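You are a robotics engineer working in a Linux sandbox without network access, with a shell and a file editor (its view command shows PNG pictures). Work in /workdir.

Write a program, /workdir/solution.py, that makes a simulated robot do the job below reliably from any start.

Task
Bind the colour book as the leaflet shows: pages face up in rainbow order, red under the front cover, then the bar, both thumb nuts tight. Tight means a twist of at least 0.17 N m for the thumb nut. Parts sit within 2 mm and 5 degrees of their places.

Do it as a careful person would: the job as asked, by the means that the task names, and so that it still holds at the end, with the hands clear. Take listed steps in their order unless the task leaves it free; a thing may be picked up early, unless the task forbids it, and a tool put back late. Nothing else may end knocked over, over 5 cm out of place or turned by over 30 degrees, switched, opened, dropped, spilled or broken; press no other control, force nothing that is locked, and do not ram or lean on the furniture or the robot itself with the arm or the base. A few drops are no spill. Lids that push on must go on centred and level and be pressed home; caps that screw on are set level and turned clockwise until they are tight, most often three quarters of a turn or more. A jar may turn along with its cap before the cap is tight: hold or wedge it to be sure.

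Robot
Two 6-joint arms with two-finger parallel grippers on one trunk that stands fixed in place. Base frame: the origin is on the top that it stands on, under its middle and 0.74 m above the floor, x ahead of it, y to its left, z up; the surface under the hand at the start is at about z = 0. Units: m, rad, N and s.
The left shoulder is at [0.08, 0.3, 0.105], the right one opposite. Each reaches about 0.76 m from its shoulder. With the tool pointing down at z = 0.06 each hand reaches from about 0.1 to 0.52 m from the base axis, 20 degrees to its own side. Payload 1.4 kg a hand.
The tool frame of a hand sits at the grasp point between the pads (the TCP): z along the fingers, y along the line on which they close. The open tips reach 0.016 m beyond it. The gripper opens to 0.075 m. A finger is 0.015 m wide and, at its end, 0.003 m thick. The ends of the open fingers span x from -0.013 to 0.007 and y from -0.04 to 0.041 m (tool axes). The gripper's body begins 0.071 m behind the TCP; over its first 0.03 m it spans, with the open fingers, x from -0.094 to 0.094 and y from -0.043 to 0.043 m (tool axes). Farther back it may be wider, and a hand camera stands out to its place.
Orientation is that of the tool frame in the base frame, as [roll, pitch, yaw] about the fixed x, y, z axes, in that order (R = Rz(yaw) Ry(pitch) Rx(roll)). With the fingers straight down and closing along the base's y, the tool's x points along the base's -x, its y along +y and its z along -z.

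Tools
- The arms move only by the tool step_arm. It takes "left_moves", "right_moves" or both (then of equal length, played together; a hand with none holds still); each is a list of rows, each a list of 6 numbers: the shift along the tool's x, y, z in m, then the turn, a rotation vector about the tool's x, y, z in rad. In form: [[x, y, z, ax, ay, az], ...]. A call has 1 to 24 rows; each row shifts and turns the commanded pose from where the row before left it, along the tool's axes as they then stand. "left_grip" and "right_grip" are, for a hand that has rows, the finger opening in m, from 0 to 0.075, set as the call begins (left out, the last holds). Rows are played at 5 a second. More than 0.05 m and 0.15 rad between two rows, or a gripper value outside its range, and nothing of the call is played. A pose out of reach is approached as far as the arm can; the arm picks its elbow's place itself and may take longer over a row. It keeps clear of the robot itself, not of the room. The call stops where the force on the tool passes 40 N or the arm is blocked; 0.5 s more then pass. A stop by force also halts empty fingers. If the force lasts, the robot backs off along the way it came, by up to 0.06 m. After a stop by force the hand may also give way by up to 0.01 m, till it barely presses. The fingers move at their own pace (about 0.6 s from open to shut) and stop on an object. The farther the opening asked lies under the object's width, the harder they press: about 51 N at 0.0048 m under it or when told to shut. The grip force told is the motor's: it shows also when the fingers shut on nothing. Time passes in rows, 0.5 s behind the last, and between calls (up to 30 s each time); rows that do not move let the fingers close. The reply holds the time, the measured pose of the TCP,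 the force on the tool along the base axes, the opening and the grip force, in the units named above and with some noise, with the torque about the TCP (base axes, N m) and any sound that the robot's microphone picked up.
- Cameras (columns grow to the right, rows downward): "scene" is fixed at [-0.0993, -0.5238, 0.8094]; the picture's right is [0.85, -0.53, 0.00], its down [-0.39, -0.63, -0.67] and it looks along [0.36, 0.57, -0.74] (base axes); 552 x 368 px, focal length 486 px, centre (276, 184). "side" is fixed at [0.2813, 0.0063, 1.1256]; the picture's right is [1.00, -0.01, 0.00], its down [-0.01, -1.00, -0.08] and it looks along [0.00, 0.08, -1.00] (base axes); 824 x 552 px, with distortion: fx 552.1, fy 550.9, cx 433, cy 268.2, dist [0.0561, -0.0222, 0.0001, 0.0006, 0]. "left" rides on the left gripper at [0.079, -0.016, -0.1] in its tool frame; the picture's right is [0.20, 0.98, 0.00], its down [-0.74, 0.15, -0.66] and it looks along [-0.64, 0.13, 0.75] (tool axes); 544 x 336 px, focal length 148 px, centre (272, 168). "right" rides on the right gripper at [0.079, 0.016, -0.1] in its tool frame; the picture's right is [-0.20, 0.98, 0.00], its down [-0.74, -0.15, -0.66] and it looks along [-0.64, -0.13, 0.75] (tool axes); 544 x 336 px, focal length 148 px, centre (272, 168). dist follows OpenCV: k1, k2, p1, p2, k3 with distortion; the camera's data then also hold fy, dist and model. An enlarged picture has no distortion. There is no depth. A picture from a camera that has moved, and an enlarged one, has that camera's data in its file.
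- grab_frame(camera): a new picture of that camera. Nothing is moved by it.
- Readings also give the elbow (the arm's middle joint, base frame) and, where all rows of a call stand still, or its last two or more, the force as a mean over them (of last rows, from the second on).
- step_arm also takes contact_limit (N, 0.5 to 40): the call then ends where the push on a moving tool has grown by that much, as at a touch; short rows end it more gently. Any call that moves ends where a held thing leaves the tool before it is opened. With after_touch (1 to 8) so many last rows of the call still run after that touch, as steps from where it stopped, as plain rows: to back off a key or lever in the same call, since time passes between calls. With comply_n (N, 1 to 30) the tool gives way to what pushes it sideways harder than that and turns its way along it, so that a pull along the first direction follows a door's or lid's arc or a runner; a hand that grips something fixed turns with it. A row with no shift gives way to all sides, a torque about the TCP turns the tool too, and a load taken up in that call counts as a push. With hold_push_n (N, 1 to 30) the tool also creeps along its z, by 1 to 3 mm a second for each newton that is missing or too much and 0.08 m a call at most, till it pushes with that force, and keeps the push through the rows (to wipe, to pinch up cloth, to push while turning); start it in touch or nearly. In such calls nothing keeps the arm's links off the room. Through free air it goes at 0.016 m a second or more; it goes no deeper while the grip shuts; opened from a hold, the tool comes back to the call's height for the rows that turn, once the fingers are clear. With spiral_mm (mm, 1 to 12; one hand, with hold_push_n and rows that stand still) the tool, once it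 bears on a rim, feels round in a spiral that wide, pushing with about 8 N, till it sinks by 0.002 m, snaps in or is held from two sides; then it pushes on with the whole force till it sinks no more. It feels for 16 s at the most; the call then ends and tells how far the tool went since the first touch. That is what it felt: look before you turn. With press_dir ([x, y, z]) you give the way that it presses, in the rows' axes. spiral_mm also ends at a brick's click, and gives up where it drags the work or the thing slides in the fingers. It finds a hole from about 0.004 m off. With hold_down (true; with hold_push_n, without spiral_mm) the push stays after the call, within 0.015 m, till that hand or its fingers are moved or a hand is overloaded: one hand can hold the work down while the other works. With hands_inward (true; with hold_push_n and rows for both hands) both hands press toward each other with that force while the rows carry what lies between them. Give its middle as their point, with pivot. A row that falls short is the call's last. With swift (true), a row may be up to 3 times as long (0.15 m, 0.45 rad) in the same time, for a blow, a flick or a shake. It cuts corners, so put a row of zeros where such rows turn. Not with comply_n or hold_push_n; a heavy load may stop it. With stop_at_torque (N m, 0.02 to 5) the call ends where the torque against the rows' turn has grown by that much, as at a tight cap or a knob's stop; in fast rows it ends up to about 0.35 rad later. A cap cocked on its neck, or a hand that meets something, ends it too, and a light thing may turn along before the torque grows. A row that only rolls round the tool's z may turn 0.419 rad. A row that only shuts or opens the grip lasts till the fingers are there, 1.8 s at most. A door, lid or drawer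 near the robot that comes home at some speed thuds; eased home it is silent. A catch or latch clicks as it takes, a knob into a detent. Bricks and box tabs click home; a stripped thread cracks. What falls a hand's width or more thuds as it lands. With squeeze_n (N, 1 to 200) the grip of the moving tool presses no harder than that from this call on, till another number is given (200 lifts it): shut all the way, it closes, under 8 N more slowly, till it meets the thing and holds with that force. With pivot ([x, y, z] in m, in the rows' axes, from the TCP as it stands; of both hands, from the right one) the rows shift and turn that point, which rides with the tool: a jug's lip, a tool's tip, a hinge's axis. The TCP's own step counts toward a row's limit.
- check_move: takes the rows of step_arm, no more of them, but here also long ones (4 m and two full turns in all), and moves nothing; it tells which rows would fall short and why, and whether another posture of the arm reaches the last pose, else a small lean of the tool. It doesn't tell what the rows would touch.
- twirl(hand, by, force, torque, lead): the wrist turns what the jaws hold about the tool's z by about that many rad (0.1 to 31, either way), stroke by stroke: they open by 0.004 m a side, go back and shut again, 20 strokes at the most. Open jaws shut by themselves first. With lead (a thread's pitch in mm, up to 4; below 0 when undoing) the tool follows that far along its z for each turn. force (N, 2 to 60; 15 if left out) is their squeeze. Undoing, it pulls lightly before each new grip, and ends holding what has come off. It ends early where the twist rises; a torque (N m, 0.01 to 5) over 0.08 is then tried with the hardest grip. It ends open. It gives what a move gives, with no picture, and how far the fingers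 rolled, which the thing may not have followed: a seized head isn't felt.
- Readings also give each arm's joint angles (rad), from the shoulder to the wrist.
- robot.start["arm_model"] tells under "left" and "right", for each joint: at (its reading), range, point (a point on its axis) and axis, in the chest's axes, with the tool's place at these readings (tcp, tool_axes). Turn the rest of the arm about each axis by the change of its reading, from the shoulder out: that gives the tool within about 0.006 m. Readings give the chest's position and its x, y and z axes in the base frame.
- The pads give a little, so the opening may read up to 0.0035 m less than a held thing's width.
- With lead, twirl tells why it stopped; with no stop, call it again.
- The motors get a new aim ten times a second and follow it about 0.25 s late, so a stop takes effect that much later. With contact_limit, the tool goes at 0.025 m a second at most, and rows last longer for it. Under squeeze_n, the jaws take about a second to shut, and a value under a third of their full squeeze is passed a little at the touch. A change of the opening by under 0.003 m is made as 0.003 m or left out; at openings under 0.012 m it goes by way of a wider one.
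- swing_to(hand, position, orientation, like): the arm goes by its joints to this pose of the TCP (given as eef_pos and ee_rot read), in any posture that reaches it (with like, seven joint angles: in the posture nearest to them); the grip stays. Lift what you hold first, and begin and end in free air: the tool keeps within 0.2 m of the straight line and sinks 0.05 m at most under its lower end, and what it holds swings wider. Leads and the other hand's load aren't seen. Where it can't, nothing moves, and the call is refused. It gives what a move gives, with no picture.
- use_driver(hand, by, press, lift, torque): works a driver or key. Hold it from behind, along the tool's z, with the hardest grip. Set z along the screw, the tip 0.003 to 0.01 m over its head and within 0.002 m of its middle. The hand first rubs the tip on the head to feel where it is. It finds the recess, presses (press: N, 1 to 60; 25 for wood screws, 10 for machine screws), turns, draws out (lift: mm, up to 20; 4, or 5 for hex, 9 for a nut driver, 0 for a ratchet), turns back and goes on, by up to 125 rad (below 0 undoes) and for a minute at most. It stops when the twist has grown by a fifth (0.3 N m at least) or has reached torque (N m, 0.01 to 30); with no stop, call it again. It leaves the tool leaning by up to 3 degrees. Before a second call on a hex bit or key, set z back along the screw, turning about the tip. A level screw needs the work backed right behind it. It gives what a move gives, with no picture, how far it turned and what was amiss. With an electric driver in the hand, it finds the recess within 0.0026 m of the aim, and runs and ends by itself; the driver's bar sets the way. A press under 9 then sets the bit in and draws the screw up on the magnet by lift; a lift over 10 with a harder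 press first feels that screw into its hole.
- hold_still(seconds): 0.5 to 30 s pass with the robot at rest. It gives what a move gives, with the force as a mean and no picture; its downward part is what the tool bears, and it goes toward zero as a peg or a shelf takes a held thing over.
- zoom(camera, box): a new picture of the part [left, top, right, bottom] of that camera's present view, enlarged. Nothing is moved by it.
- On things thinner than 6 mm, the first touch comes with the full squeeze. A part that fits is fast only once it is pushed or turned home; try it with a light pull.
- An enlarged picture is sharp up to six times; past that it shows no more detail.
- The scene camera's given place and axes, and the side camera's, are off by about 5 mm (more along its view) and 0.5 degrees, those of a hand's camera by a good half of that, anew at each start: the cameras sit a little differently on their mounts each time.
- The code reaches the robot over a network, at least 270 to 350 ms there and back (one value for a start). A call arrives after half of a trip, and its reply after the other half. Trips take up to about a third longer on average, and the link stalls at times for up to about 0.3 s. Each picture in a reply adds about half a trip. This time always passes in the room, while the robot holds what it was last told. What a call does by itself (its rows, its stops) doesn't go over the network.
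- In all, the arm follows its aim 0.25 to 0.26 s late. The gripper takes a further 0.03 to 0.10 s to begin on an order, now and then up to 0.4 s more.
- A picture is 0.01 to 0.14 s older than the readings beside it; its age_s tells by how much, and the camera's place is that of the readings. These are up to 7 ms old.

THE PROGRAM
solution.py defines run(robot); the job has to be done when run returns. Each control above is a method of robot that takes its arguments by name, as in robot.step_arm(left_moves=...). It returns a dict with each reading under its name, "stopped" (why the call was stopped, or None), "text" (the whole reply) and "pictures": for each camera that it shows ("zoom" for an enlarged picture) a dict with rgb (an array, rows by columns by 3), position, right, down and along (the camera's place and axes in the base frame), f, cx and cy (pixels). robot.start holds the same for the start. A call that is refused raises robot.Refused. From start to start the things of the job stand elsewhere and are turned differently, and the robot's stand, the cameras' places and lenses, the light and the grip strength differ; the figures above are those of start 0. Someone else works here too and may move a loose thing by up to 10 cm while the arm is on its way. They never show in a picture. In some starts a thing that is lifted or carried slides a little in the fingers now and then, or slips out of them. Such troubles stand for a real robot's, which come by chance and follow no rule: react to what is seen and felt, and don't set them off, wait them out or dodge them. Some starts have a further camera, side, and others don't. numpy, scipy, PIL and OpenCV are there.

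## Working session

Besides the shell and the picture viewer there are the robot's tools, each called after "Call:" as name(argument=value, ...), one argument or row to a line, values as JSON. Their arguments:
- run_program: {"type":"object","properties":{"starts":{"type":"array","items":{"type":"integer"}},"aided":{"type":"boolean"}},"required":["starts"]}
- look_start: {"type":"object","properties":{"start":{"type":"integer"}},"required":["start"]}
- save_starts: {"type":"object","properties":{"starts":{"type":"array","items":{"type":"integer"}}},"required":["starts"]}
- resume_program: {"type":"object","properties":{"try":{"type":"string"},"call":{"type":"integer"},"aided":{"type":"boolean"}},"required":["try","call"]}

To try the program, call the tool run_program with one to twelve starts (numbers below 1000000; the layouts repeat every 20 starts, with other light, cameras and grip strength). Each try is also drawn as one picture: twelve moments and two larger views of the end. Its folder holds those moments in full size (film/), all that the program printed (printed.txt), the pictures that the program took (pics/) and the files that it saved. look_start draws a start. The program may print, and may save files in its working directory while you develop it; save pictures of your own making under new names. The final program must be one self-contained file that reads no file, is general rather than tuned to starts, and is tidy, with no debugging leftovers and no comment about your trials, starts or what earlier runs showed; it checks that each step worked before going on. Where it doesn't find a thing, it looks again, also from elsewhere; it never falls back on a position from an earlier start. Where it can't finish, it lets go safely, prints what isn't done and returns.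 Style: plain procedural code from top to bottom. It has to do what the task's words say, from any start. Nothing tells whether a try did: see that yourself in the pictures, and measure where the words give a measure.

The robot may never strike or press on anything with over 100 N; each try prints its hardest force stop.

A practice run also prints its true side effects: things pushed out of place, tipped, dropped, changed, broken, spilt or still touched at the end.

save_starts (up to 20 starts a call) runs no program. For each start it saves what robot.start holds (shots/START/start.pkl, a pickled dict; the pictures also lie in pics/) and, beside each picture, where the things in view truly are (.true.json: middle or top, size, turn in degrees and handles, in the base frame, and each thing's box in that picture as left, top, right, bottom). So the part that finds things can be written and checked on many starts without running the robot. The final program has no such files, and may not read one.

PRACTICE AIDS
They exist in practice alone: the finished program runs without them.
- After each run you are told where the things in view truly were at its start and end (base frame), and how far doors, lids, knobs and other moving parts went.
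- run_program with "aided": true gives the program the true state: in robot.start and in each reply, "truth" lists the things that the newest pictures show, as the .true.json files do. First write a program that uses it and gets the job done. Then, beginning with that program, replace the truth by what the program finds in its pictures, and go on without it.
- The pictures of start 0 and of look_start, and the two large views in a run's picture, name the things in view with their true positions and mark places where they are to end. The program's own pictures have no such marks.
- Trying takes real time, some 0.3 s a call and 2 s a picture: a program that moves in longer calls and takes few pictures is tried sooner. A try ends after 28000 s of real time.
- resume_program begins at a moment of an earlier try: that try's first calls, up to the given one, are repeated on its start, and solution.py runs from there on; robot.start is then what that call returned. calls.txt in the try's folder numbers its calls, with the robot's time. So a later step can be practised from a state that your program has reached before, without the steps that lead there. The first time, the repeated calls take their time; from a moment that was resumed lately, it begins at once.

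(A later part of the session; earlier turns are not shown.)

```bash
cd /workdir; cat dev/vis.py dev/det.py
```

```text
# ---------------------------------------------------------------- outlines
# A part's frame sits in the middle of its top face: x along it, y toward its holes, z up.
# An outline is an array of rows: a point, the edge's direction there, the number of the edge.

def line(a, b, number, step=3 * MM):
    a, b = np.array(a, float), np.array(b, float)
    n = max(2, int(norm(b - a) / step))
    t = (np.arange(n)[:, None] + 0.5) / n
    return np.c_[a + t * (b - a), np.tile((b - a) / norm(b - a), (n, 1)), np.full(n, number)]


def arc(centre, radius, number, n=14, middle=0.0, span=2 * np.pi):
    a = middle + span * ((np.arange(n) + 0.5) / n - 0.5)
    c, s, z = np.cos(a), np.sin(a), np.zeros(n)
    return np.c_[np.c_[c, s, z] * radius + centre, -s, c, z, z + number]


def kind_of(name):
    return name if name in SIZE else name.split()[-1]


def holes(kind):
    if kind == 'nut':
        return np.zeros((1, 3))
    y = 0.0 if kind == 'bar' else HOLE_Y
    return np.array([[-HOLE_X, y, 0], [HOLE_X, y, 0]])


def outline(kind, eye):
    """The edges of a part as seen from a point in its frame."""
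    length, width, height = SIZE[kind]
    if kind == 'nut':
        facing = np.arctan2(eye[1], eye[0])
        return np.vstack([arc([0, 0, 0], width / 2, 0, 36), arc([0, 0, 0], BORE_RADIUS, 4, 12),
                          arc([0, 0, -height], width / 2, 1, 12, facing, 2.2)])
    corners = np.array([[-1, -1], [1, -1], [1, 1], [-1, 1], [-1, -1]]) * [length / 2, width / 2]
    edges = []
    for i in range(4):
        a, b = corners[i], corners[i + 1]
        z = -height if (b - a)[1] * (eye[0] - a[0]) > (b - a)[0] * (eye[1] - a[1]) else 0
        edges.append(line([*a, z], [*b, z], i, (2 if i % 2 else 4) * MM))
    if kind != 'back cover':
        edges += [arc(centre, HOLE_RADIUS, 4 + i) for i, centre in enumerate(holes(kind))]
    return np.vstack(edges)


def post_outline(eye, length=8 * MM):
    """The edges of the posts' tips, as seen from a point in the back cover's frame."""
    edges = []
    for i, foot in enumerate(holes('back cover')):
        tip = foot + [0, 0, POST_LENGTH]
        to_eye = eye - tip
        across = np.cross([0, 0, 1], to_eye) / norm(to_eye[:2]) * POST_RADIUS
        shoulder, away = tip - [0, 0, CHAMFER], np.arctan2(-to_eye[1], -to_eye[0])
        edges.append(arc(tip, TIP_RADIUS, 10 + i, 20))
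        steep = (POST_RADIUS - TIP_RADIUS) * to_eye[2] / (CHAMFER * norm(to_eye[:2]))
        hidden = np.arccos(min(1.0, steep))
        edges += [arc(shoulder, POST_RADIUS, 12 + i, 8 if hidden < 0.8 else 2, away + side * (hidden + np.pi / 2) / 2,
                      np.pi / 2 - hidden) for side in (-1, 1)]
        edges += [line(shoulder + across * side, shoulder + across * side - [0, 0, length], 14 + i, length / 8.5)
                  for side in (-1, 1)]
    return np.vstack(edges)


def solid_of(kind, T):
    length, width, height = SIZE[kind]
    if kind == 'nut':
        rim = arc([0, 0, 0], width / 2, 0, 16)[:, :2]
    else:
        rim = [(x * length / 2, y * width / 2) for x in (-1, 1) for y in (-1, 1)]
    return apply(T, [[x, y, z] for x, y in rim for z in (0, -height)])


def finger_outline(width):
    corners = FINGER + [0, width / 2, 0]
    return [corners * [1, side, 1] for side in (-1, 1)]


# ---------------------------------------------------------------- pictures

def camera_of(picture):
    U, _, V = np.linalg.svd(np.c_[picture['right'], picture['down'], picture['along']])
    return pose(U @ V, picture['position'])


def project(view, X):
    P = apply(inv(view['camera']), X)
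    return P[..., :2] / np.maximum(P[..., 2:], 0.005) * view['f'] + view['centre']


def sample(image, uv):
    flat = uv.reshape(-1, uv.shape[-2], 2).astype(np.float32).clip(-9999, 9999)
    out = cv2.remap(image, flat, None, cv2.INTER_LINEAR)
    return out.reshape(uv.shape[:-1] + image.shape[2:])


def make_view(picture, camera, tool=None, width=0.0):
    """A picture with the pose of its camera, and the part of it that the gripper leaves clear."""
    rgb = np.asarray(picture['rgb'], np.float32)
    view = dict(rgb=rgb, camera=camera, tool=tool, f=picture['f'], fields={},
                centre=np.array([picture['cx'], picture['cy']]) - 0.5)
    view['image'] = cv2.GaussianBlur(rgb @ OPPONENT, (0, 0), 0.7)
    view['clear'] = np.pad(np.ones(np.subtract(rgb.shape[:2], 4), np.float32), 2)
    return view if tool is None else without(view, [apply(tool, solid) for solid in finger_outline(width) + [PALM]])


def without(view, solids, margin=3):
    """The same view, less what some convex solids hide."""
    hidden = np.zeros(view['clear'].shape, np.uint8)
    for solid in solids:
        corners = project(view, solid).clip(-9999, 9999).round().astype(np.int32)
        cv2.fillPoly(hidden, [cv2.convexHull(corners)], 1)
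    hidden = cv2.dilate(hidden, np.ones((2 * margin + 1, 2 * margin + 1)))
    return dict(view, clear=view['clear'] * (1 - hidden), fields={})


def through_hole(view, kind, T, hole):
    """The same view, less all that doesn't show through one hole of a part."""
    clear = view['clear']
    for z in (0, -SIZE[kind][2]):
        rim = project(view, apply(T, arc(holes(kind)[hole] + [0, 0, z], HOLE_RADIUS - 0.3 * MM, 0, 24)[:, :3]))
        clear = clear * cv2.fillPoly(np.zeros_like(clear), [rim.round().astype(np.int32)], 1)
    return dict(view, clear=clear, fields={})


def edge_field(image):
    """Thin edges as vectors of doubled angle, of length 1 where the edge is plain to see."""
    gx, gy = cv2.Sobel(image, -1, 1, 0) / 8, cv2.Sobel(image, -1, 0, 1) / 8
    z = ((gx + 1j * gy) ** 2).sum(2)
    g, angle = np.sqrt(np.abs(z)), np.angle(z) / 2
    grid = np.dstack(np.meshgrid(np.arange(g.shape[1]), np.arange(g.shape[0])))
    normal = np.dstack([np.cos(angle), np.sin(angle)])
    ridge = (g >= sample(g, grid + normal)) & (g >= sample(g, grid - normal))
    strength = ridge * g ** 2 / (g ** 2 + FAINT_EDGE ** 2)
    return (np.dstack([np.cos(2 * angle), np.sin(2 * angle)]) * strength[..., None]).astype(np.float32)


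def blurred_field(view, blur):
    fields = view['fields']
    if 0 not in fields:
        fields[0] = edge_field(view['image']) * view['clear'][..., None]
    if blur not in fields:
        fields[blur] = cv2.GaussianBlur(fields[0], (0, 0), blur) * (blur * 2.5)
    return fields[blur]


def normals_at(view, X, along):
    uv = project(view, X)
    t = project(view, X + along * 1e-4) - uv
    return uv, t[..., ::-1] * [-1, 1] / (norm(t, axis=-1, keepdims=True) + 1e-12)


def match(view, edges, T, offsets, blur):
    """How well an outline lies on the picture's edges at each of many offsets from a pose."""
    R = Rotation.from_rotvec(offsets[:, 3:]).as_matrix() @ T[:3, :3]
    X = edges[:, :3] @ R.transpose(0, 2, 1) + (T[:3, 3] + offsets[:, :3])[:, None]
    uv, n = normals_at(view, X, edges[:, 3:6] @ R.transpose(0, 2, 1))
    z = sample(blurred_field(view, blur), uv)
    fit = z[..., 0] * (n[..., 0] ** 2 - n[..., 1] ** 2) + z[..., 1] * 2 * n[..., 0] * n[..., 1]
    return (fit.clip(-0.2, 1) + 0.3 * (1 - sample(view['clear'], uv))).mean(1)


def eye_in(view, T):
    return apply(inv(T), view['camera'][:3, 3])


def pixel_size(view, T):
    return apply(inv(view['camera']), T[:3, 3])[2] / view['f']


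def search(view, edges, T, spread):
    """A random search, from coarse to fine, for the pose near T that fits an outline best."""
    rng = np.random.default_rng(0)
    spread = np.asarray(spread, float)
    reach = max(spread[:3].max(), spread[3:].max() * np.abs(edges[:, :3]).max() / 2) / pixel_size(view, T)
    offsets = rng.normal(size=(1200, 6)) * spread
    offsets[0] = 0
    for step in range(9):
        blur = min((1, 1.5, 2, 3, 4, 6), key=lambda b: abs(b - reach * 0.4 * 0.7 ** step))
        score = match(view, edges, T, offsets, blur) - 0.003 * ((offsets / (spread + 1e-9)) ** 2).sum(1)
        best = offsets[np.argsort(-score)[:30]]
        noise = (best[rng.integers(30, size=300)] - best[rng.integers(30, size=300)]) * 0.4
        noise += rng.normal(size=(300, 6)) * spread * 0.3 * 0.7 ** step
        offsets = np.vstack([best, best[rng.integers(30, size=300)] + noise])
    return moved(T, offsets[0])


def edge_hits(view, edges, T, reach):
    """For each point of an outline: its pixel, its normal, how far off the edge is, and how sure that is."""
    uv, n = normals_at(view, apply(T, edges[:, :3]), edges[:, 3:6] @ T[:3, :3].T)
    s = np.arange(-reach - 0.75, reach + 0.76, 0.25)
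    across = uv[:, None] + n[:, None] * s[:, None]
    along = n[:, None, ::-1] * [-0.7, 0.7]
    profile = sum(sample(view['image'], across + k * along) for k in (-1, 0, 1)) / 3
    g = norm(profile[:, 4:] - profile[:, :-4], axis=2)
    g, s = (g[:, :-2] + 2 * g[:, 1:-1] + g[:, 2:]) / 4, s[3:-3]
    peaks = (g[:, 1:-1] >= g[:, :-2]) & (g[:, 1:-1] >= g[:, 2:])
    k = (peaks * g[:, 1:-1] * np.exp(-0.5 * (s[1:-1] / reach * 1.5) ** 2)).argmax(1)
    rows = np.arange(len(g))
    a, b, c = g[rows, k], g[rows, k + 1], g[rows, k + 2]
    offset = s[k + 1] + 0.125 * ((a - c) / (a - 2 * b + c - 1e-6)).clip(-1, 1)
    clear = sample(view['clear'], uv) > 0.99
    return uv, n, offset, clear * peaks[rows, k] * b ** 2 / (b ** 2 + FAINT_EDGE ** 2), clear


def refine(view, edges, T, prior, spread, reaches=(3, 2, 2, 1.5)):
    """Fits an outline to a fraction of a pixel."""
    stiffness = np.diag(1 / (np.asarray(spread) + 1e-7) ** 2)
    for reach in reaches:
        uv, n, offset, weight, clear = edge_hits(view, edges, T, reach)
        J = np.array([((project(view, apply(moved(T, d), edges[:, :3])) - uv) * n).sum(1) / 1e-5
                      for d in np.eye(6) * 1e-5]).T
        d = np.zeros(6)
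        for _ in range(5):
            w = weight / (1 + ((J @ d - offset) / (reach / 4)) ** 2) / EDGE_NOISE ** 2
            information = J.T @ (J * w[:, None])
            d = np.linalg.solve(information + stiffness, J.T @ (w * offset) + stiffness @ gap(prior, T))
        T = moved(T, d)
    return dict(pose=T, information=information, numbers=edges[:, 6], clear=clear,
                hits=weight * (np.abs(J @ d - offset) < 1.0))


def support(fit, *numbers, least=5):
    """The share of some edges that was found, of what was in view; None if too little was in view."""
    chosen = np.isin(fit['numbers'], numbers) & fit['clear']
    return float(fit['hits'][chosen].mean()) if chosen.sum() >= least else None


# ---------------------------------------------------------------- finding parts

def candidates(view, kind, height, count):
    """Level poses at which a part's outline shows in the picture, laid flat as seen from above."""
    cell = (1.0 if kind == 'nut' else 1.5) * MM
    centre = view['camera'][:2, 3] + 0.13 * view['camera'][:2, 2]
    xs, ys = (np.arange(c - 0.26, c + 0.26, cell) for c in centre)
    ground = np.dstack([*np.meshgrid(xs, ys), np.full((len(ys), len(xs)), height)])
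    uv = project(view, ground)
    clear = cv2.erode(sample(view['clear'], uv), np.ones((3, 3)))
    field = cv2.GaussianBlur(edge_field(sample(view['image'], uv)) * clear[..., None], (0, 0), 1.5) * 3.75
    edges = outline(kind, np.array([0, 0, 1.0]))
    edges = edges[edges[:, 6] != 1] if kind == 'nut' else edges[edges[:, 6] < 4]
    yaws = [0.0] if kind == 'nut' else np.arange(-90, 90, 3) * DEG
    r = int(np.abs(edges[:, :2]).max() * 1.1 / cell) + 2
    scores = []
    for yaw in yaws:
        col, row = (apply(level([0, 0, 0], yaw), edges[:, :3])[:, :2] / cell + r).round().astype(int).T
        angle = 2 * (np.arctan2(edges[:, 4], edges[:, 3]) + yaw + np.pi / 2)
        kernel = np.zeros((2, 2 * r + 1, 2 * r + 1), np.float32)
        kernel[:, row, col] = np.array([np.cos(angle), np.sin(angle)]) / len(edges)
        scores.append(sum(cv2.filter2D(field[..., i], -1, kernel[i], borderType=cv2.BORDER_CONSTANT)
                          for i in range(2)))
    best, which = np.max(scores, 0), np.argmax(scores, 0)
    peaks = np.argwhere((best == cv2.dilate(best, np.ones((11, 11)))) & (best > 0.22))
    peaks = sorted(map(tuple, peaks), key=lambda at: -best[at])[:count]
    return [level(ground[at], yaws[which[at]]) for at in peaks]


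def colours_at(view, T, points):
    uv = project(view, apply(T, points))
    return sample(view['rgb'], uv)[sample(view['clear'], uv) > 0.99]


def hole_contrast(view, kind, T):
    """How plainly the less plain of a part's holes shows at a pose."""
    contrasts = []
    for centre in holes(kind):
        inner, outer = (colours_at(view, T, arc(centre, r, 0, 12)[:, :3]) for r in (1.8 * MM, 6.2 * MM))
        if min(len(inner), len(outer)) > 8:
            around = np.median(outer, 0)
            contrasts.append((norm(inner - around, axis=1).mean() - norm(outer - around, axis=1).mean())
                             / (norm(around) + 40))
    return min(contrasts, default=0.0)


def face_colour(view, kind, T):
    """Hue in degrees, saturation and brightness of the plain strip that carries the holes."""
    if kind == 'nut':
        points = arc([0, 0, 0], 8 * MM, 0, 24)[:, :3]
    else:
        xs = np.r_[-0.069, -0.062, np.linspace(-0.036, 0.036, 9), 0.062, 0.069]
        points = np.array([[x, holes(kind)[0, 1] + y, 0] for x in xs for y in (-4 * MM, 4 * MM)])
    colours = colours_at(view, T, points)
    colour = np.median(colours, 0) if len(colours) else np.zeros(3)
    return cv2.cvtColor(colour.reshape(1, 1, 3).astype(np.float32) / 255, cv2.COLOR_RGB2HSV)[0, 0]


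def colour_gap(a, b):
    return np.hypot(wrap((a[0] - b[0]) * DEG) / (30 * DEG) * (a[1] + b[1]), 3 * (a[1] - b[1]))


def nearest_colour(colour, colours):
    return min(colours, key=lambda name: colour_gap(colour, colours[name]))


def navy(colour):
    return 205 < colour[0] < 262 and colour[2] < 0.55


def measure(view, kind, guess, spread, turnable=True):
    """Fits a part near a guessed pose. A page is turned end for end if its holes show on the other side."""
    spread = spread * [1, 1, 1, 1, 1, kind != 'nut']
    edges = outline(kind, eye_in(view, guess))
    T = search(view, edges if kind in ('nut', 'bar') else edges[edges[:, 6] < 4], guess, spread)
    if turnable and kind in ('page', 'front cover'):
        if hole_contrast(view, kind, T @ HALF_TURN) > hole_contrast(view, kind, T) + 0.04:
            T, guess = T @ HALF_TURN, guess @ HALF_TURN
    fit = refine(view, outline(kind, eye_in(view, T)), T, guess, spread)
    sides = [support(fit, i, least=8) for i in range(2 if kind == 'nut' else 4)]
    return dict(fit, kind=kind, view=view, sides=sorted(side for side in sides if side is not None),
                holes=hole_contrast(view, kind, fit['pose']), colour=face_colour(view, kind, fit['pose']))


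def sound(fit, least=0.5, mean=0.75):
    """Whether enough of a part's outline was found to rely on the fit."""
    sides = fit['sides']
    return len(sides) >= (2 if fit['kind'] == 'nut' else 3) and sides[0] >= least and np.mean(sides) >= mean


def measure_posts(view, book, spread, which=(0, 1)):
    """Fits the posts' tips near a guessed pose of the back cover. Tells for each post how much of it was found."""
    edges = post_outline(eye_in(view, book))
    edges = edges[np.isin(edges[:, 6] % 2, which)]
    fit = refine(view, edges, search(view, edges, book, spread), book, spread)
    return dict(fit, found=[support(fit, 10 + i, 12 + i, 14 + i) or 0.0 for i in (0, 1)])
```

```bash
cd /workdir; cat dev/arm.py
```

```text
# ---------------------------------------------------------------- the arms
# An arm's errors are its joints' offsets, their play, a shift and turn of its base, and one of its camera.
# 'way' tells for each joint which way it last moved, since both play and friction depend on that.

def make_arm(robot, hand):
    start = robot.start
    model, chest = start['arm_model'][hand], np.array(start['chest position'])
    axes = np.array(model['axis'])[JOINTS]
    U, _, V = np.linalg.svd(np.array(model['tool_axes']).T)
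    arm = dict(robot=robot, hand=hand, side=1 if hand == 'left' else -1, zero=np.array(model['at'])[JOINTS],
               axes=axes / norm(axes, axis=1)[:, None], points=np.array(model['point'])[JOINTS] + chest,
               limits=np.array(model['range'])[JOINTS].T, tip=pose(U @ V, model['tcp'] + chest),
               errors=ERROR_MEAN.copy(), way=np.zeros(6), lag=FRICTION.copy(), sightings=[], marks=[], load=None)
    take_reading(arm, start)
    lose_aim(arm)
    arm['given mount'] = arm['mount'] = inv(arm['read']) @ camera_of(start['pictures'][hand])
    return arm


def forward(arm, q):
    """The tool's pose at these joint angles, and its Jacobian."""
    T, axes, points = np.eye(4), [], []
    for axis, point, angle in zip(arm['axes'], arm['points'], q - arm['zero']):
        axes.append(T[:3, :3] @ axis)
        points.append(apply(T, point))
        R = turn(axis * angle)
        T = T @ pose(R, point - R @ point)
    T = T @ arm['tip']
    return T, np.c_[np.cross(axes, T[:3, 3] - points), axes].T


def inverse(arm, T, q):
    """The joint angles near q for a pose, or None."""
    for _ in range(25):
        here, J = forward(arm, q)
        miss = gap(T, here)
        if np.abs(miss).max() < 1e-6:
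            return q
        step = np.linalg.solve(J.T @ J + 1e-6 * np.eye(6), J.T @ miss)
        q = q + step * min(1, 0.4 / np.abs(step).max())
    return None


def tool_of(arm, q=None, way=0):
    """Where the tool truly is, now or at other joint readings."""
    q, way = (arm['q'], arm['way']) if q is None else (q, way)
    offset, play, base, _ = arm['errors'].reshape(4, 6)
    return moved(np.eye(4), base) @ forward(arm, q + offset + play * way)[0]


def slack(arm, q):
    return -1.0 if q is None else min((q - arm['limits'][0]).min(), (arm['limits'][1] - q).min())


def joints_for(arm, T, near=None):
    """The joint readings, play aside, that truly bring the tool to a pose; None if it is out of reach."""
    if near is None:
        near, bearing = arm['zero'].copy(), bearing_of(arm, T)
        near[[0, 5]] = np.array([bearing, wrap(yaw_of(T @ HALF_TURN) - bearing)]) * np.sign(arm['axes'][[0, 5], 2])
    offset, _, base, _ = arm['errors'].reshape(4, 6)
    q = inverse(arm, inv(moved(np.eye(4), base)) @ T, near + offset)
    return None if q is None or slack(arm, q - offset) < 0.03 else q - offset


def bearing_of(arm, T):
    x, y, _ = T[:3, 3] - arm['points'][0]
    return np.arctan2(y, x)


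def room_at(arm, *poses):
    """How far the joints stay from their stops at some poses and at travel height over them."""
    return min(slack(arm, joints_for(arm, P)) for T in poses for P in (T, raised(T)))


def raised(T):
    return shift(z=max(0, TRAVEL_HEIGHT - T[2, 3])) @ T


def pointing_down(lean=0.0):
    """The tool's axes over a level part, its fingers leaning along the part's length."""
    return pose(np.diag([-1.0, 1.0, -1.0]) @ turn([0, -lean, 0]))


def take_reading(arm, reply):
    hand = arm['hand']
    arm['read'] = pose(Rotation.from_euler('xyz', reply[hand + '_ee_rot']).as_matrix(), reply[hand + '_eef_pos'])
    rough = np.array(reply[hand + '_joint angles'])[JOINTS]
    fine = inverse(arm, arm['read'], rough)
    arm['q'], arm['width'] = rough if fine is None else fine, reply[hand + '_width']


def lose_aim(arm):
    """After a stop the robot's own aim is known only roughly, until it is set anew."""
    arm['aim'], arm['aims'], arm['aim known'] = arm['read'], arm['q'], False


def set_aim(arm):
    rotation = Rotation.from_matrix(arm['read'][:3, :3]).as_euler('xyz')
    arm['aim'], arm['aims'] = arm['read'], arm['q']
    try:
        take_reading(arm, arm['robot'].swing_to(hand=arm['hand'], position=arm['aim'][:3, 3].tolist(),
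                                                orientation=rotation.tolist()))
        arm['aim known'] = True
    except arm['robot'].Refused:
        pass


def command(arm, aims, rest=1, **options):
    """Leads the arm's aim through these joint angles. Tells whether it got through without a stop.

    The robot ignores very small changes of its aim. So the last aim is left and taken up again, within the elbow's
    friction, where that moves nothing.
    """
    rows = []
    if aims and rest:
        aims = aims + [aims[-1] - np.eye(6)[2] * np.copysign(0.01, arm['way'][2]), aims[-1]]
    for q in aims:
        start, d = arm['aim'], gap(forward(arm, q)[0], arm['aim'])
        n = int(max(norm(d[:3]) / 0.048, norm(d[3:]) / 0.145)) + 1
        for i in range(1, n + 1):
            row = gap(inv(arm['aim']) @ moved(start, d * i / n), np.eye(4)).round(4)
            arm['aim'], arm['aims'] = arm['aim'] @ moved(np.eye(4), row), q
            rows.append(row.tolist())
    rows += [[0.0] * 6] * rest
    for i in range(0, len(rows), 24):
        reply = arm['robot'].step_arm(**{arm['hand'] + '_moves': rows[i:i + 24]}, **options)
        take_reading(arm, reply)
        if reply['stopped']:
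            lose_aim(arm)
            return False
    return True


def lead(arm, way):
    """How far friction holds each joint behind its aim when it moves one way or the other."""
    return arm['lag'].mean(0) + way * (arm['lag'][1] - arm['lag'][0]) / 2


def follow(arm, path, learn=True, **options):
    """Goes along joint angles, aiming ahead of each by as much as friction and play hold that joint back."""
    play, way, run, aims = arm['errors'][6:12], arm['way'], np.zeros(6), []
    anchor = arm['q'] + play * way
    for q in path:
        moving = np.abs(q - anchor) > 0.002
        now = np.where(moving, np.sign(q - anchor), way)
        run = run * (now == way) + moving * np.abs(q - anchor)
        way, anchor = now, np.where(moving, q, anchor)
        aims.append(q - play * way + lead(arm, way * (run > 0)))
    arm['way'] = way
    through = command(arm, aims, **options)
    if learn and through and arm['aim known']:
        joints = np.flatnonzero(run > 0.015)
        sides = (way > 0).astype(int)[joints]
        arm['lag'][sides, joints] += 0.3 * (aims[-1] - arm['q'] - lead(arm, way))[joints].clip(-0.008, 0.008)
    return through


def straight(arm, q, T, step):
    """The joint angles on a straight line from q to a true pose, as far as the arm reaches."""
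    path, here = [q], tool_of(arm, q)
    d = gap(T, here)
    n = max(2, int(max(norm(d[:3]) / step, norm(d[3:]) / 0.13)) + 1)
    for i in range(1, n + 1):
        q = joints_for(arm, moved(here, d * i / n), path[-1])
        path.append(path[-1] if q is None else q)
    return path[1:]


def move(arm, *poses, step=0.02, **options):
    path = [arm['q'] + arm['errors'][6:12] * arm['way']]
    for T in poses:
        path += straight(arm, path[-1], T, step)
    return follow(arm, path[1:], **options)


def rise(arm):
    here = tool_of(arm)
    through = here[2, 3] > TRAVEL_HEIGHT - 0.012 or move(arm, raised(here), learn=False)
    if through and not arm['aim known']:
        set_aim(arm)
    return through


def travel(arm, T, *further, **options):
    """Takes the tool over everything on the table to a pose, and then on along straight lines."""
    goal = joints_for(arm, raised(T))
    if goal is None or not rise(arm):
        return False
    start, heights = arm['q'], (tool_of(arm)[2, 3], raised(T)[2, 3])
    n = max(2, int(max(np.abs(goal - start).max() / 0.11, abs(goal - start)[[0, 5]].sum() / 0.18)) + 1)
    path = []
    for share in np.arange(1, n + 1) / n:
        q = start + share * (goal - start)
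        on_way = tool_of(arm, q)
        on_way[2, 3] = np.interp(share, (0, 1), heights)
        even = joints_for(arm, on_way, q)
        path.append(q if even is None else even)
    for pose_after in ((T,) if T[2, 3] < TRAVEL_HEIGHT else ()) + further:
        path += straight(arm, path[-1], pose_after, 0.015)
    return follow(arm, path, **options)


def edge_of_friction(arm, way):
    """An aim at which the joints are just short of moving some way, and those with no way are at rest."""
    return arm['q'] + lead(arm, way) - way * FRICTION_MARGIN


def lower_shoulder(arm, depth):
    """Lowers the tool by the shoulder alone, so that the other joints stay stuck where they are."""
    shoulder = np.eye(6)[1]
    change = shoulder * depth / -forward(arm, arm['q'])[1][2, 1]
    start, arm['way'] = arm['q'] + lead(arm, shoulder), np.where(shoulder, 1.0, arm['way'])
    return command(arm, [start + change * share for share in (0, 0.35, 0.7, 1)])


def grip(arm, width, rest=3, **options):
    return command(arm, [], rest, **{arm['hand'] + '_grip': float(width)}, **options)


def viewpoint(arm, reach, bearing, heading):
    bearing, heading = arm['side'] * bearing * DEG, arm['side'] * heading * DEG
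    x, y = arm['points'][0, :2] + reach * np.array([np.cos(bearing), np.sin(bearing)])
    return level([x, y, 0.12], heading) @ pointing_down(0.1)


def park(arm):
    home = viewpoint(arm, 0.26, 25, 25)
    return norm(gap(tool_of(arm), home)[:3]) < 0.03 or travel(arm, home, rest=0)


# ---------------------------------------------------------------- the hands' cameras

def mount_of(arm):
    return moved(np.eye(4), arm['errors'][18:]) @ arm['mount']


def look(arm, points=None, border=10):
    """A picture from the hand: the whole view, or enlarged round some points."""
    robot, hand = arm['robot'], arm['hand']
    if points is None:
        picture = robot.grab_frame(camera=hand)['pictures'][hand]
    else:
        whole = robot.start['pictures'][hand]
        size = np.array(whole['rgb'].shape[1::-1])
        lens = dict(camera=tool_of(arm) @ mount_of(arm), f=whole['f'], centre=[whole['cx'], whole['cy']])
        uv = project(lens, points).clip(0, size)
        share = np.clip(((np.ptp(uv, axis=0) + 2 * border) / size).max(), 1 / 6, 1)
        corner = np.clip((uv.min(0) + uv.max(0) - share * size) / 2, 0, size * (1 - share))
        box = np.r_[corner, corner + share * size].round().astype(int).tolist()
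        picture = robot.zoom(camera=hand, box=box)['pictures']['zoom']
    q = inverse(arm, camera_of(picture) @ inv(arm['given mount']), arm['q'])
    arm['q'] = arm['q'] if q is None else q
    tool = tool_of(arm)
    return dict(make_view(picture, tool @ mount_of(arm), tool, arm['width']), q=arm['q'], way=arm['way'])


def past_load(arm, view):
    """A view less what the part in the hand hides."""
    load = arm['load']
    return view if load is None else without(view, [solid_of(load['kind'], view['tool'] @ load['pose'])], 2)


def finger_edges(width, eye):
    edges = []
    for corners in finger_outline(width):
        inner_seen = (eye[1] - corners[3, 1]) * corners[3, 1] < 0
        for i, (n, a, b) in enumerate(FINGER_EDGES[:5 if inner_seen else 3]):
            d = corners[i + 1] - corners[i]
            edges += [np.r_[corners[i] + t * d, d / norm(d), 0] for t in np.linspace(a, b, n)]
    return np.array(edges)


def calibrate_mount(arm):
    """Finds from the fingers' outline where the camera sits on the hand."""
    view = look(arm, apply(tool_of(arm), [[0, -0.075, -0.02], [0, 0.075, -0.02], [0, 0, 0.02], [-0.03, 0, -0.02]]), 6)
    view['clear'][2:-2, 2:-2] = 1
    tool, spread = view['tool'], [3 * MM] * 3 + [0] * 3
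    edges = finger_edges(arm['width'], eye_in(view, tool))
    fit = refine(view, edges, search(view, edges, tool, spread), tool, spread)
    if support(fit, 0) < 0.75:
        return False
    arm['mount'] = inv(fit['pose']) @ tool @ arm['mount']
    return True


def carried(a, b):
    """Turns a shift and turn at point a into the same motion at point b."""
    A = np.eye(6)
    A[:3, 3:] = np.cross(np.eye(3), b - a).T
    return A


def calibrate(arm, rounds=5):
    """Finds the arm's errors that make all sightings of level, resting parts agree."""
    n = 24 + 3 * len(arm['marks'])
    for _ in range(rounds):
        stiffness = np.r_[ERROR_SPREAD ** -2, np.ones(n - 24)]
        H, b = np.diag(stiffness), -stiffness * np.r_[arm['errors'] - ERROR_MEAN, np.zeros(n - 24)]
        offset, play, base, _ = arm['errors'].reshape(4, 6)
        for sighting in arm['sightings']:
            q, way, k = sighting['q'], sighting['way'], sighting['mark']
            tool, J, mark = tool_of(arm, q, way), forward(arm, q + offset)[1], arm['marks'][k]['pose']
            A = np.zeros((6, n))
            A[:, :24] = np.c_[J, J * way, carried(np.zeros(3), tool[:3, 3]), np.kron(np.eye(2), tool[:3, :3])]
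            tie = 1 / ((4 * MM) ** 2 * len(arm['sightings']))
            H += tie * A[:3].T @ A[:3]
            b -= tie * A[:3].T @ (tool - forward(arm, q)[0])[:3, 3]
            A = carried(tool[:3, 3], mark[:3, 3]) @ A
            A[[0, 1, 5], 24 + 3 * k + np.arange(3)] = -1
            miss = gap(tool @ mount_of(arm) @ sighting['seen'], mark)
            W = sighting['weight'] / (1 + miss @ sighting['weight'] @ miss / 20)
            H += A.T @ W @ A
            b -= A.T @ W @ miss
        step = np.linalg.solve(H, b)
        arm['errors'] = arm['errors'] + step[:24]
        for mark, (x, y, yaw) in zip(arm['marks'], step[24:].reshape(-1, 3)):
            mark['pose'] = moved(mark['pose'], np.array([x, y, 0, 0, 0, yaw]))


def note_sighting(arm, fit):
    """Keeps a sighting of a part that lies where it was laid out, as a mark for the calibration."""
    kind, T, view = fit['kind'], fit['pose'], fit['view']
    same = [k for k, mark in enumerate(arm['marks']) if mark['kind'] == kind and distance(mark['pose'], T) < 0.022]
    if not same:
        height = LAID_OUT_ON[kind] + SIZE[kind][2]
        arm['marks'].append(dict(kind=kind, pose=level([*T[:2, 3], height], yaw_of(T)), colours=[]))
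    k = same[0] if same else len(arm['marks']) - 1
    arm['marks'][k]['colours'].append(fit['colour'])
    if abs(wrap(yaw_of(T) - yaw_of(arm['marks'][k]['pose']))) > np.pi / 2:
        T = T @ HALF_TURN
    floor = np.diag([0.3 * MM, 0.3 * MM, 0.4 * MM, 0.004, 0.004, 1e3 if kind == 'nut' else 0.001]) ** 2
    arm['sightings'].append(dict(q=view['q'], way=view['way'], mark=k, seen=inv(view['camera']) @ T,
                                 weight=inv(inv(fit['information'] + np.eye(6)) + floor)))
```

```bash
cd /workdir; cat dev/seek.py
```

```text
# ---------------------------------------------------------------- keeping track of things
# The world holds where each loose part was last seen, the pose of the back cover as 'book', and what is on it.

def inspect(arm, kind, guess, spread=NEAR):
    """A close look at a part that lies near a guessed pose."""
    return measure(past_load(arm, look(arm, solid_of(kind, guess), 12)), kind, guess, spread)


def stack_height(world):
    return sum(SIZE[kind_of(name)][2] for name in world['stack'])


def seat(book, kind, height, post=0):
    """The pose of a part that sits on the posts, its underside at some height over the back cover."""
    x, y, _ = holes('back cover')[post] - holes(kind)[post * (kind != 'nut')]
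    return book @ shift(x, y, height + SIZE[kind][2])


def tips_of(book):
    return apply(book, holes('back cover') + [0, 0, POST_LENGTH])


def inspect_book(arm, world, book, spread=NEAR):
    """A close look at the book: fits its top sheet, then its posts. Gives both fits, or None."""
    sheets = ['back cover'] + [name for name in world['stack'] if name != 'bar']
    kind, height = kind_of(sheets[-1]), sum(SIZE[kind_of(name)][2] for name in sheets[1:])
    view = past_load(arm, look(arm, np.vstack([solid_of(kind, book @ shift(z=height)), tips_of(book)]), 12))
    top = measure(view, kind, book @ shift(z=height), spread, turnable=False)
    if not sound(top, 0.0 if 'bar' in world['stack'] else 0.4, 0.65):
        return None
    bare = [post for post in (0, 1) if post not in world['nuts on']]
    guess = level([*top['pose'][:2, 3], top['pose'][2, 3] - height], yaw_of(top['pose']))
    if not bare:
        return top, dict(pose=guess)
    posts = measure_posts(view, guess, np.array([MM, MM, 0.7 * MM, 0.006, 0.006, 0.01]), bare)
    return (top, posts) if min(posts['found'][post] for post in bare) > 0.4 else None


def upright(book):
    """The back cover's pose, made level without moving the posts' tips."""
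    return level(tips_of(book).mean(0), yaw_of(book)) @ shift(0, -HOLE_Y, -POST_LENGTH)


def on_table(book):
    """The back cover's pose, laid flat on the table under the posts' tips."""
    return level([*upright(book)[:2, 3], SIZE['back cover'][2]], yaw_of(book))


def covers(kind, T, point):
    return (np.abs(apply(inv(T), point)[:2]) < np.array(SIZE[kind][:2]) / 2 + 0.004).all()


def scan(arm, world, kinds):
    """The parts of some kinds that show from where the hand is, each confirmed in a close look."""
    view, found = past_load(arm, look(arm)), []
    for kind in kinds:
        height = SIZE['back cover'][2] + stack_height(world) if kind == 'book' else 0.012
        shape = 'page' if kind == 'book' else kind
        for guess in candidates(view, shape, height, 9 if shape == 'page' else 5):
            if any(covers(fit['kind'], fit['pose'], guess[:3, 3]) for fit in found):
                continue
            rough = measure(view, shape, guess, ROUGH)
            if not sound(rough, 0.15, 0.5):
                continue
            if kind == 'book' or (kind == 'page' and not world['stack'] and navy(rough['colour'])):
                for way_round in (np.eye(4), HALF_TURN):
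                    book = rough['pose'] @ way_round @ shift(z=-stack_height(world))
                    fits = inspect_book(arm, world, book, ROUGH)
                    if fits:
                        found.append(dict(fits[0], book=fits[1]['pose']))
                        break
                if fits or kind == 'book':
                    continue
            if kind != 'nut' and rough['holes'] < 0.03:
                continue
            fit = inspect(arm, kind, rough['pose'], ROUGH)
            if kind == 'page' and nearest_colour(fit['colour'], world['colours']) == 'front cover':
                fit = measure(fit['view'], 'front cover', fit['pose'], NEAR)
            if genuine(fit):
                found.append(fit)
    return found


def genuine(fit):
    """Whether a fit shows a part of the kit, and not some other outline."""
    if fit['kind'] == 'nut':
        return sound(fit, 0.4, 0.65) and (support(fit, 4) or 0) > 0.4 and 15 < fit['colour'][0] < 70
    return sound(fit) and fit['holes'] > 0.08 and (support(fit, 4, 5) or 0) > 0.45


def survey(arm, world):
    """Looks over the arm's side of the table, and calibrates the arm by what it sees."""
    mounted = False
    for place in VIEWPOINTS[:SURVEYED]:
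        if travel(arm, viewpoint(arm, *place)):
            mounted = mounted or calibrate_mount(arm)
            for fit in scan(arm, world, ('page', 'bar', 'nut')):
                note_sighting(arm, fit)
            calibrate(arm)
    park(arm)


def name_marks(arms, world):
    """Enters what the surveys found in the world, and tells the pages apart by their colours."""
    marks = []
    for mark in sorted((mark for arm in arms for mark in arm['marks']), key=lambda mark: -len(mark['colours'])):
        if all(distance(mark['pose'], other['pose']) > 0.022 for other in marks):
            marks.append(mark)
    for kind, names in (('back cover', ['book']), ('bar', ['bar']), ('nut', NUTS)):
        world.update(zip(names, (mark['pose'] for mark in marks if mark['kind'] == kind)))
    sheets = [mark for mark in marks if mark['kind'] in ('page', 'front cover')]
    world['boards'] = [mark['pose'] for mark in sheets]
    if sheets:
        costs = np.array([[np.median([colour_gap(colour, reference) for colour in mark['colours']])
                           for reference in HUE_AND_SATURATION.values()] for mark in sheets])
        for row, column in zip(*linear_sum_assignment(costs ** 2)):
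            world[list(HUE_AND_SATURATION)[column]] = sheets[row]['pose']


def is_part(fit, world, name):
    """Whether a fit shows the loose part of that name."""
    if kind_of(name) in ('bar', 'nut'):
        return fit['pose'][2, 3] < 0.035 or 'book' not in world or distance(fit['pose'], world['book']) > 0.08
    return 'book' not in fit and nearest_colour(fit['colour'], world['colours']) == name


def find(arms, world, name, last=None):
    """Looks for a part or the book, first round where it last was. Enters it in the world if it is found."""
    kind = 'book' if name == 'book' else 'page' if name == 'front cover' else kind_of(name)
    places = [(arm, viewpoint(arm, *place)) for place in VIEWPOINTS for arm in arms]
    if last is not None:
        places.sort(key=lambda place: distance(place[1], last))
    for arm, T in places:
        for other in arms:
            if other is not arm:
                park(other)
        if not travel(arm, T):
            continue
        for fit in scan(arm, world, [kind]):
            if name == 'book' or is_part(fit, world, name):
                world[name] = on_table(fit['book']) if name == 'book' else resting(fit['pose'])
                return True
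    return False


def resting(T):
    return levelled(T) if tilt_of(T) < 3.5 * DEG else T
```

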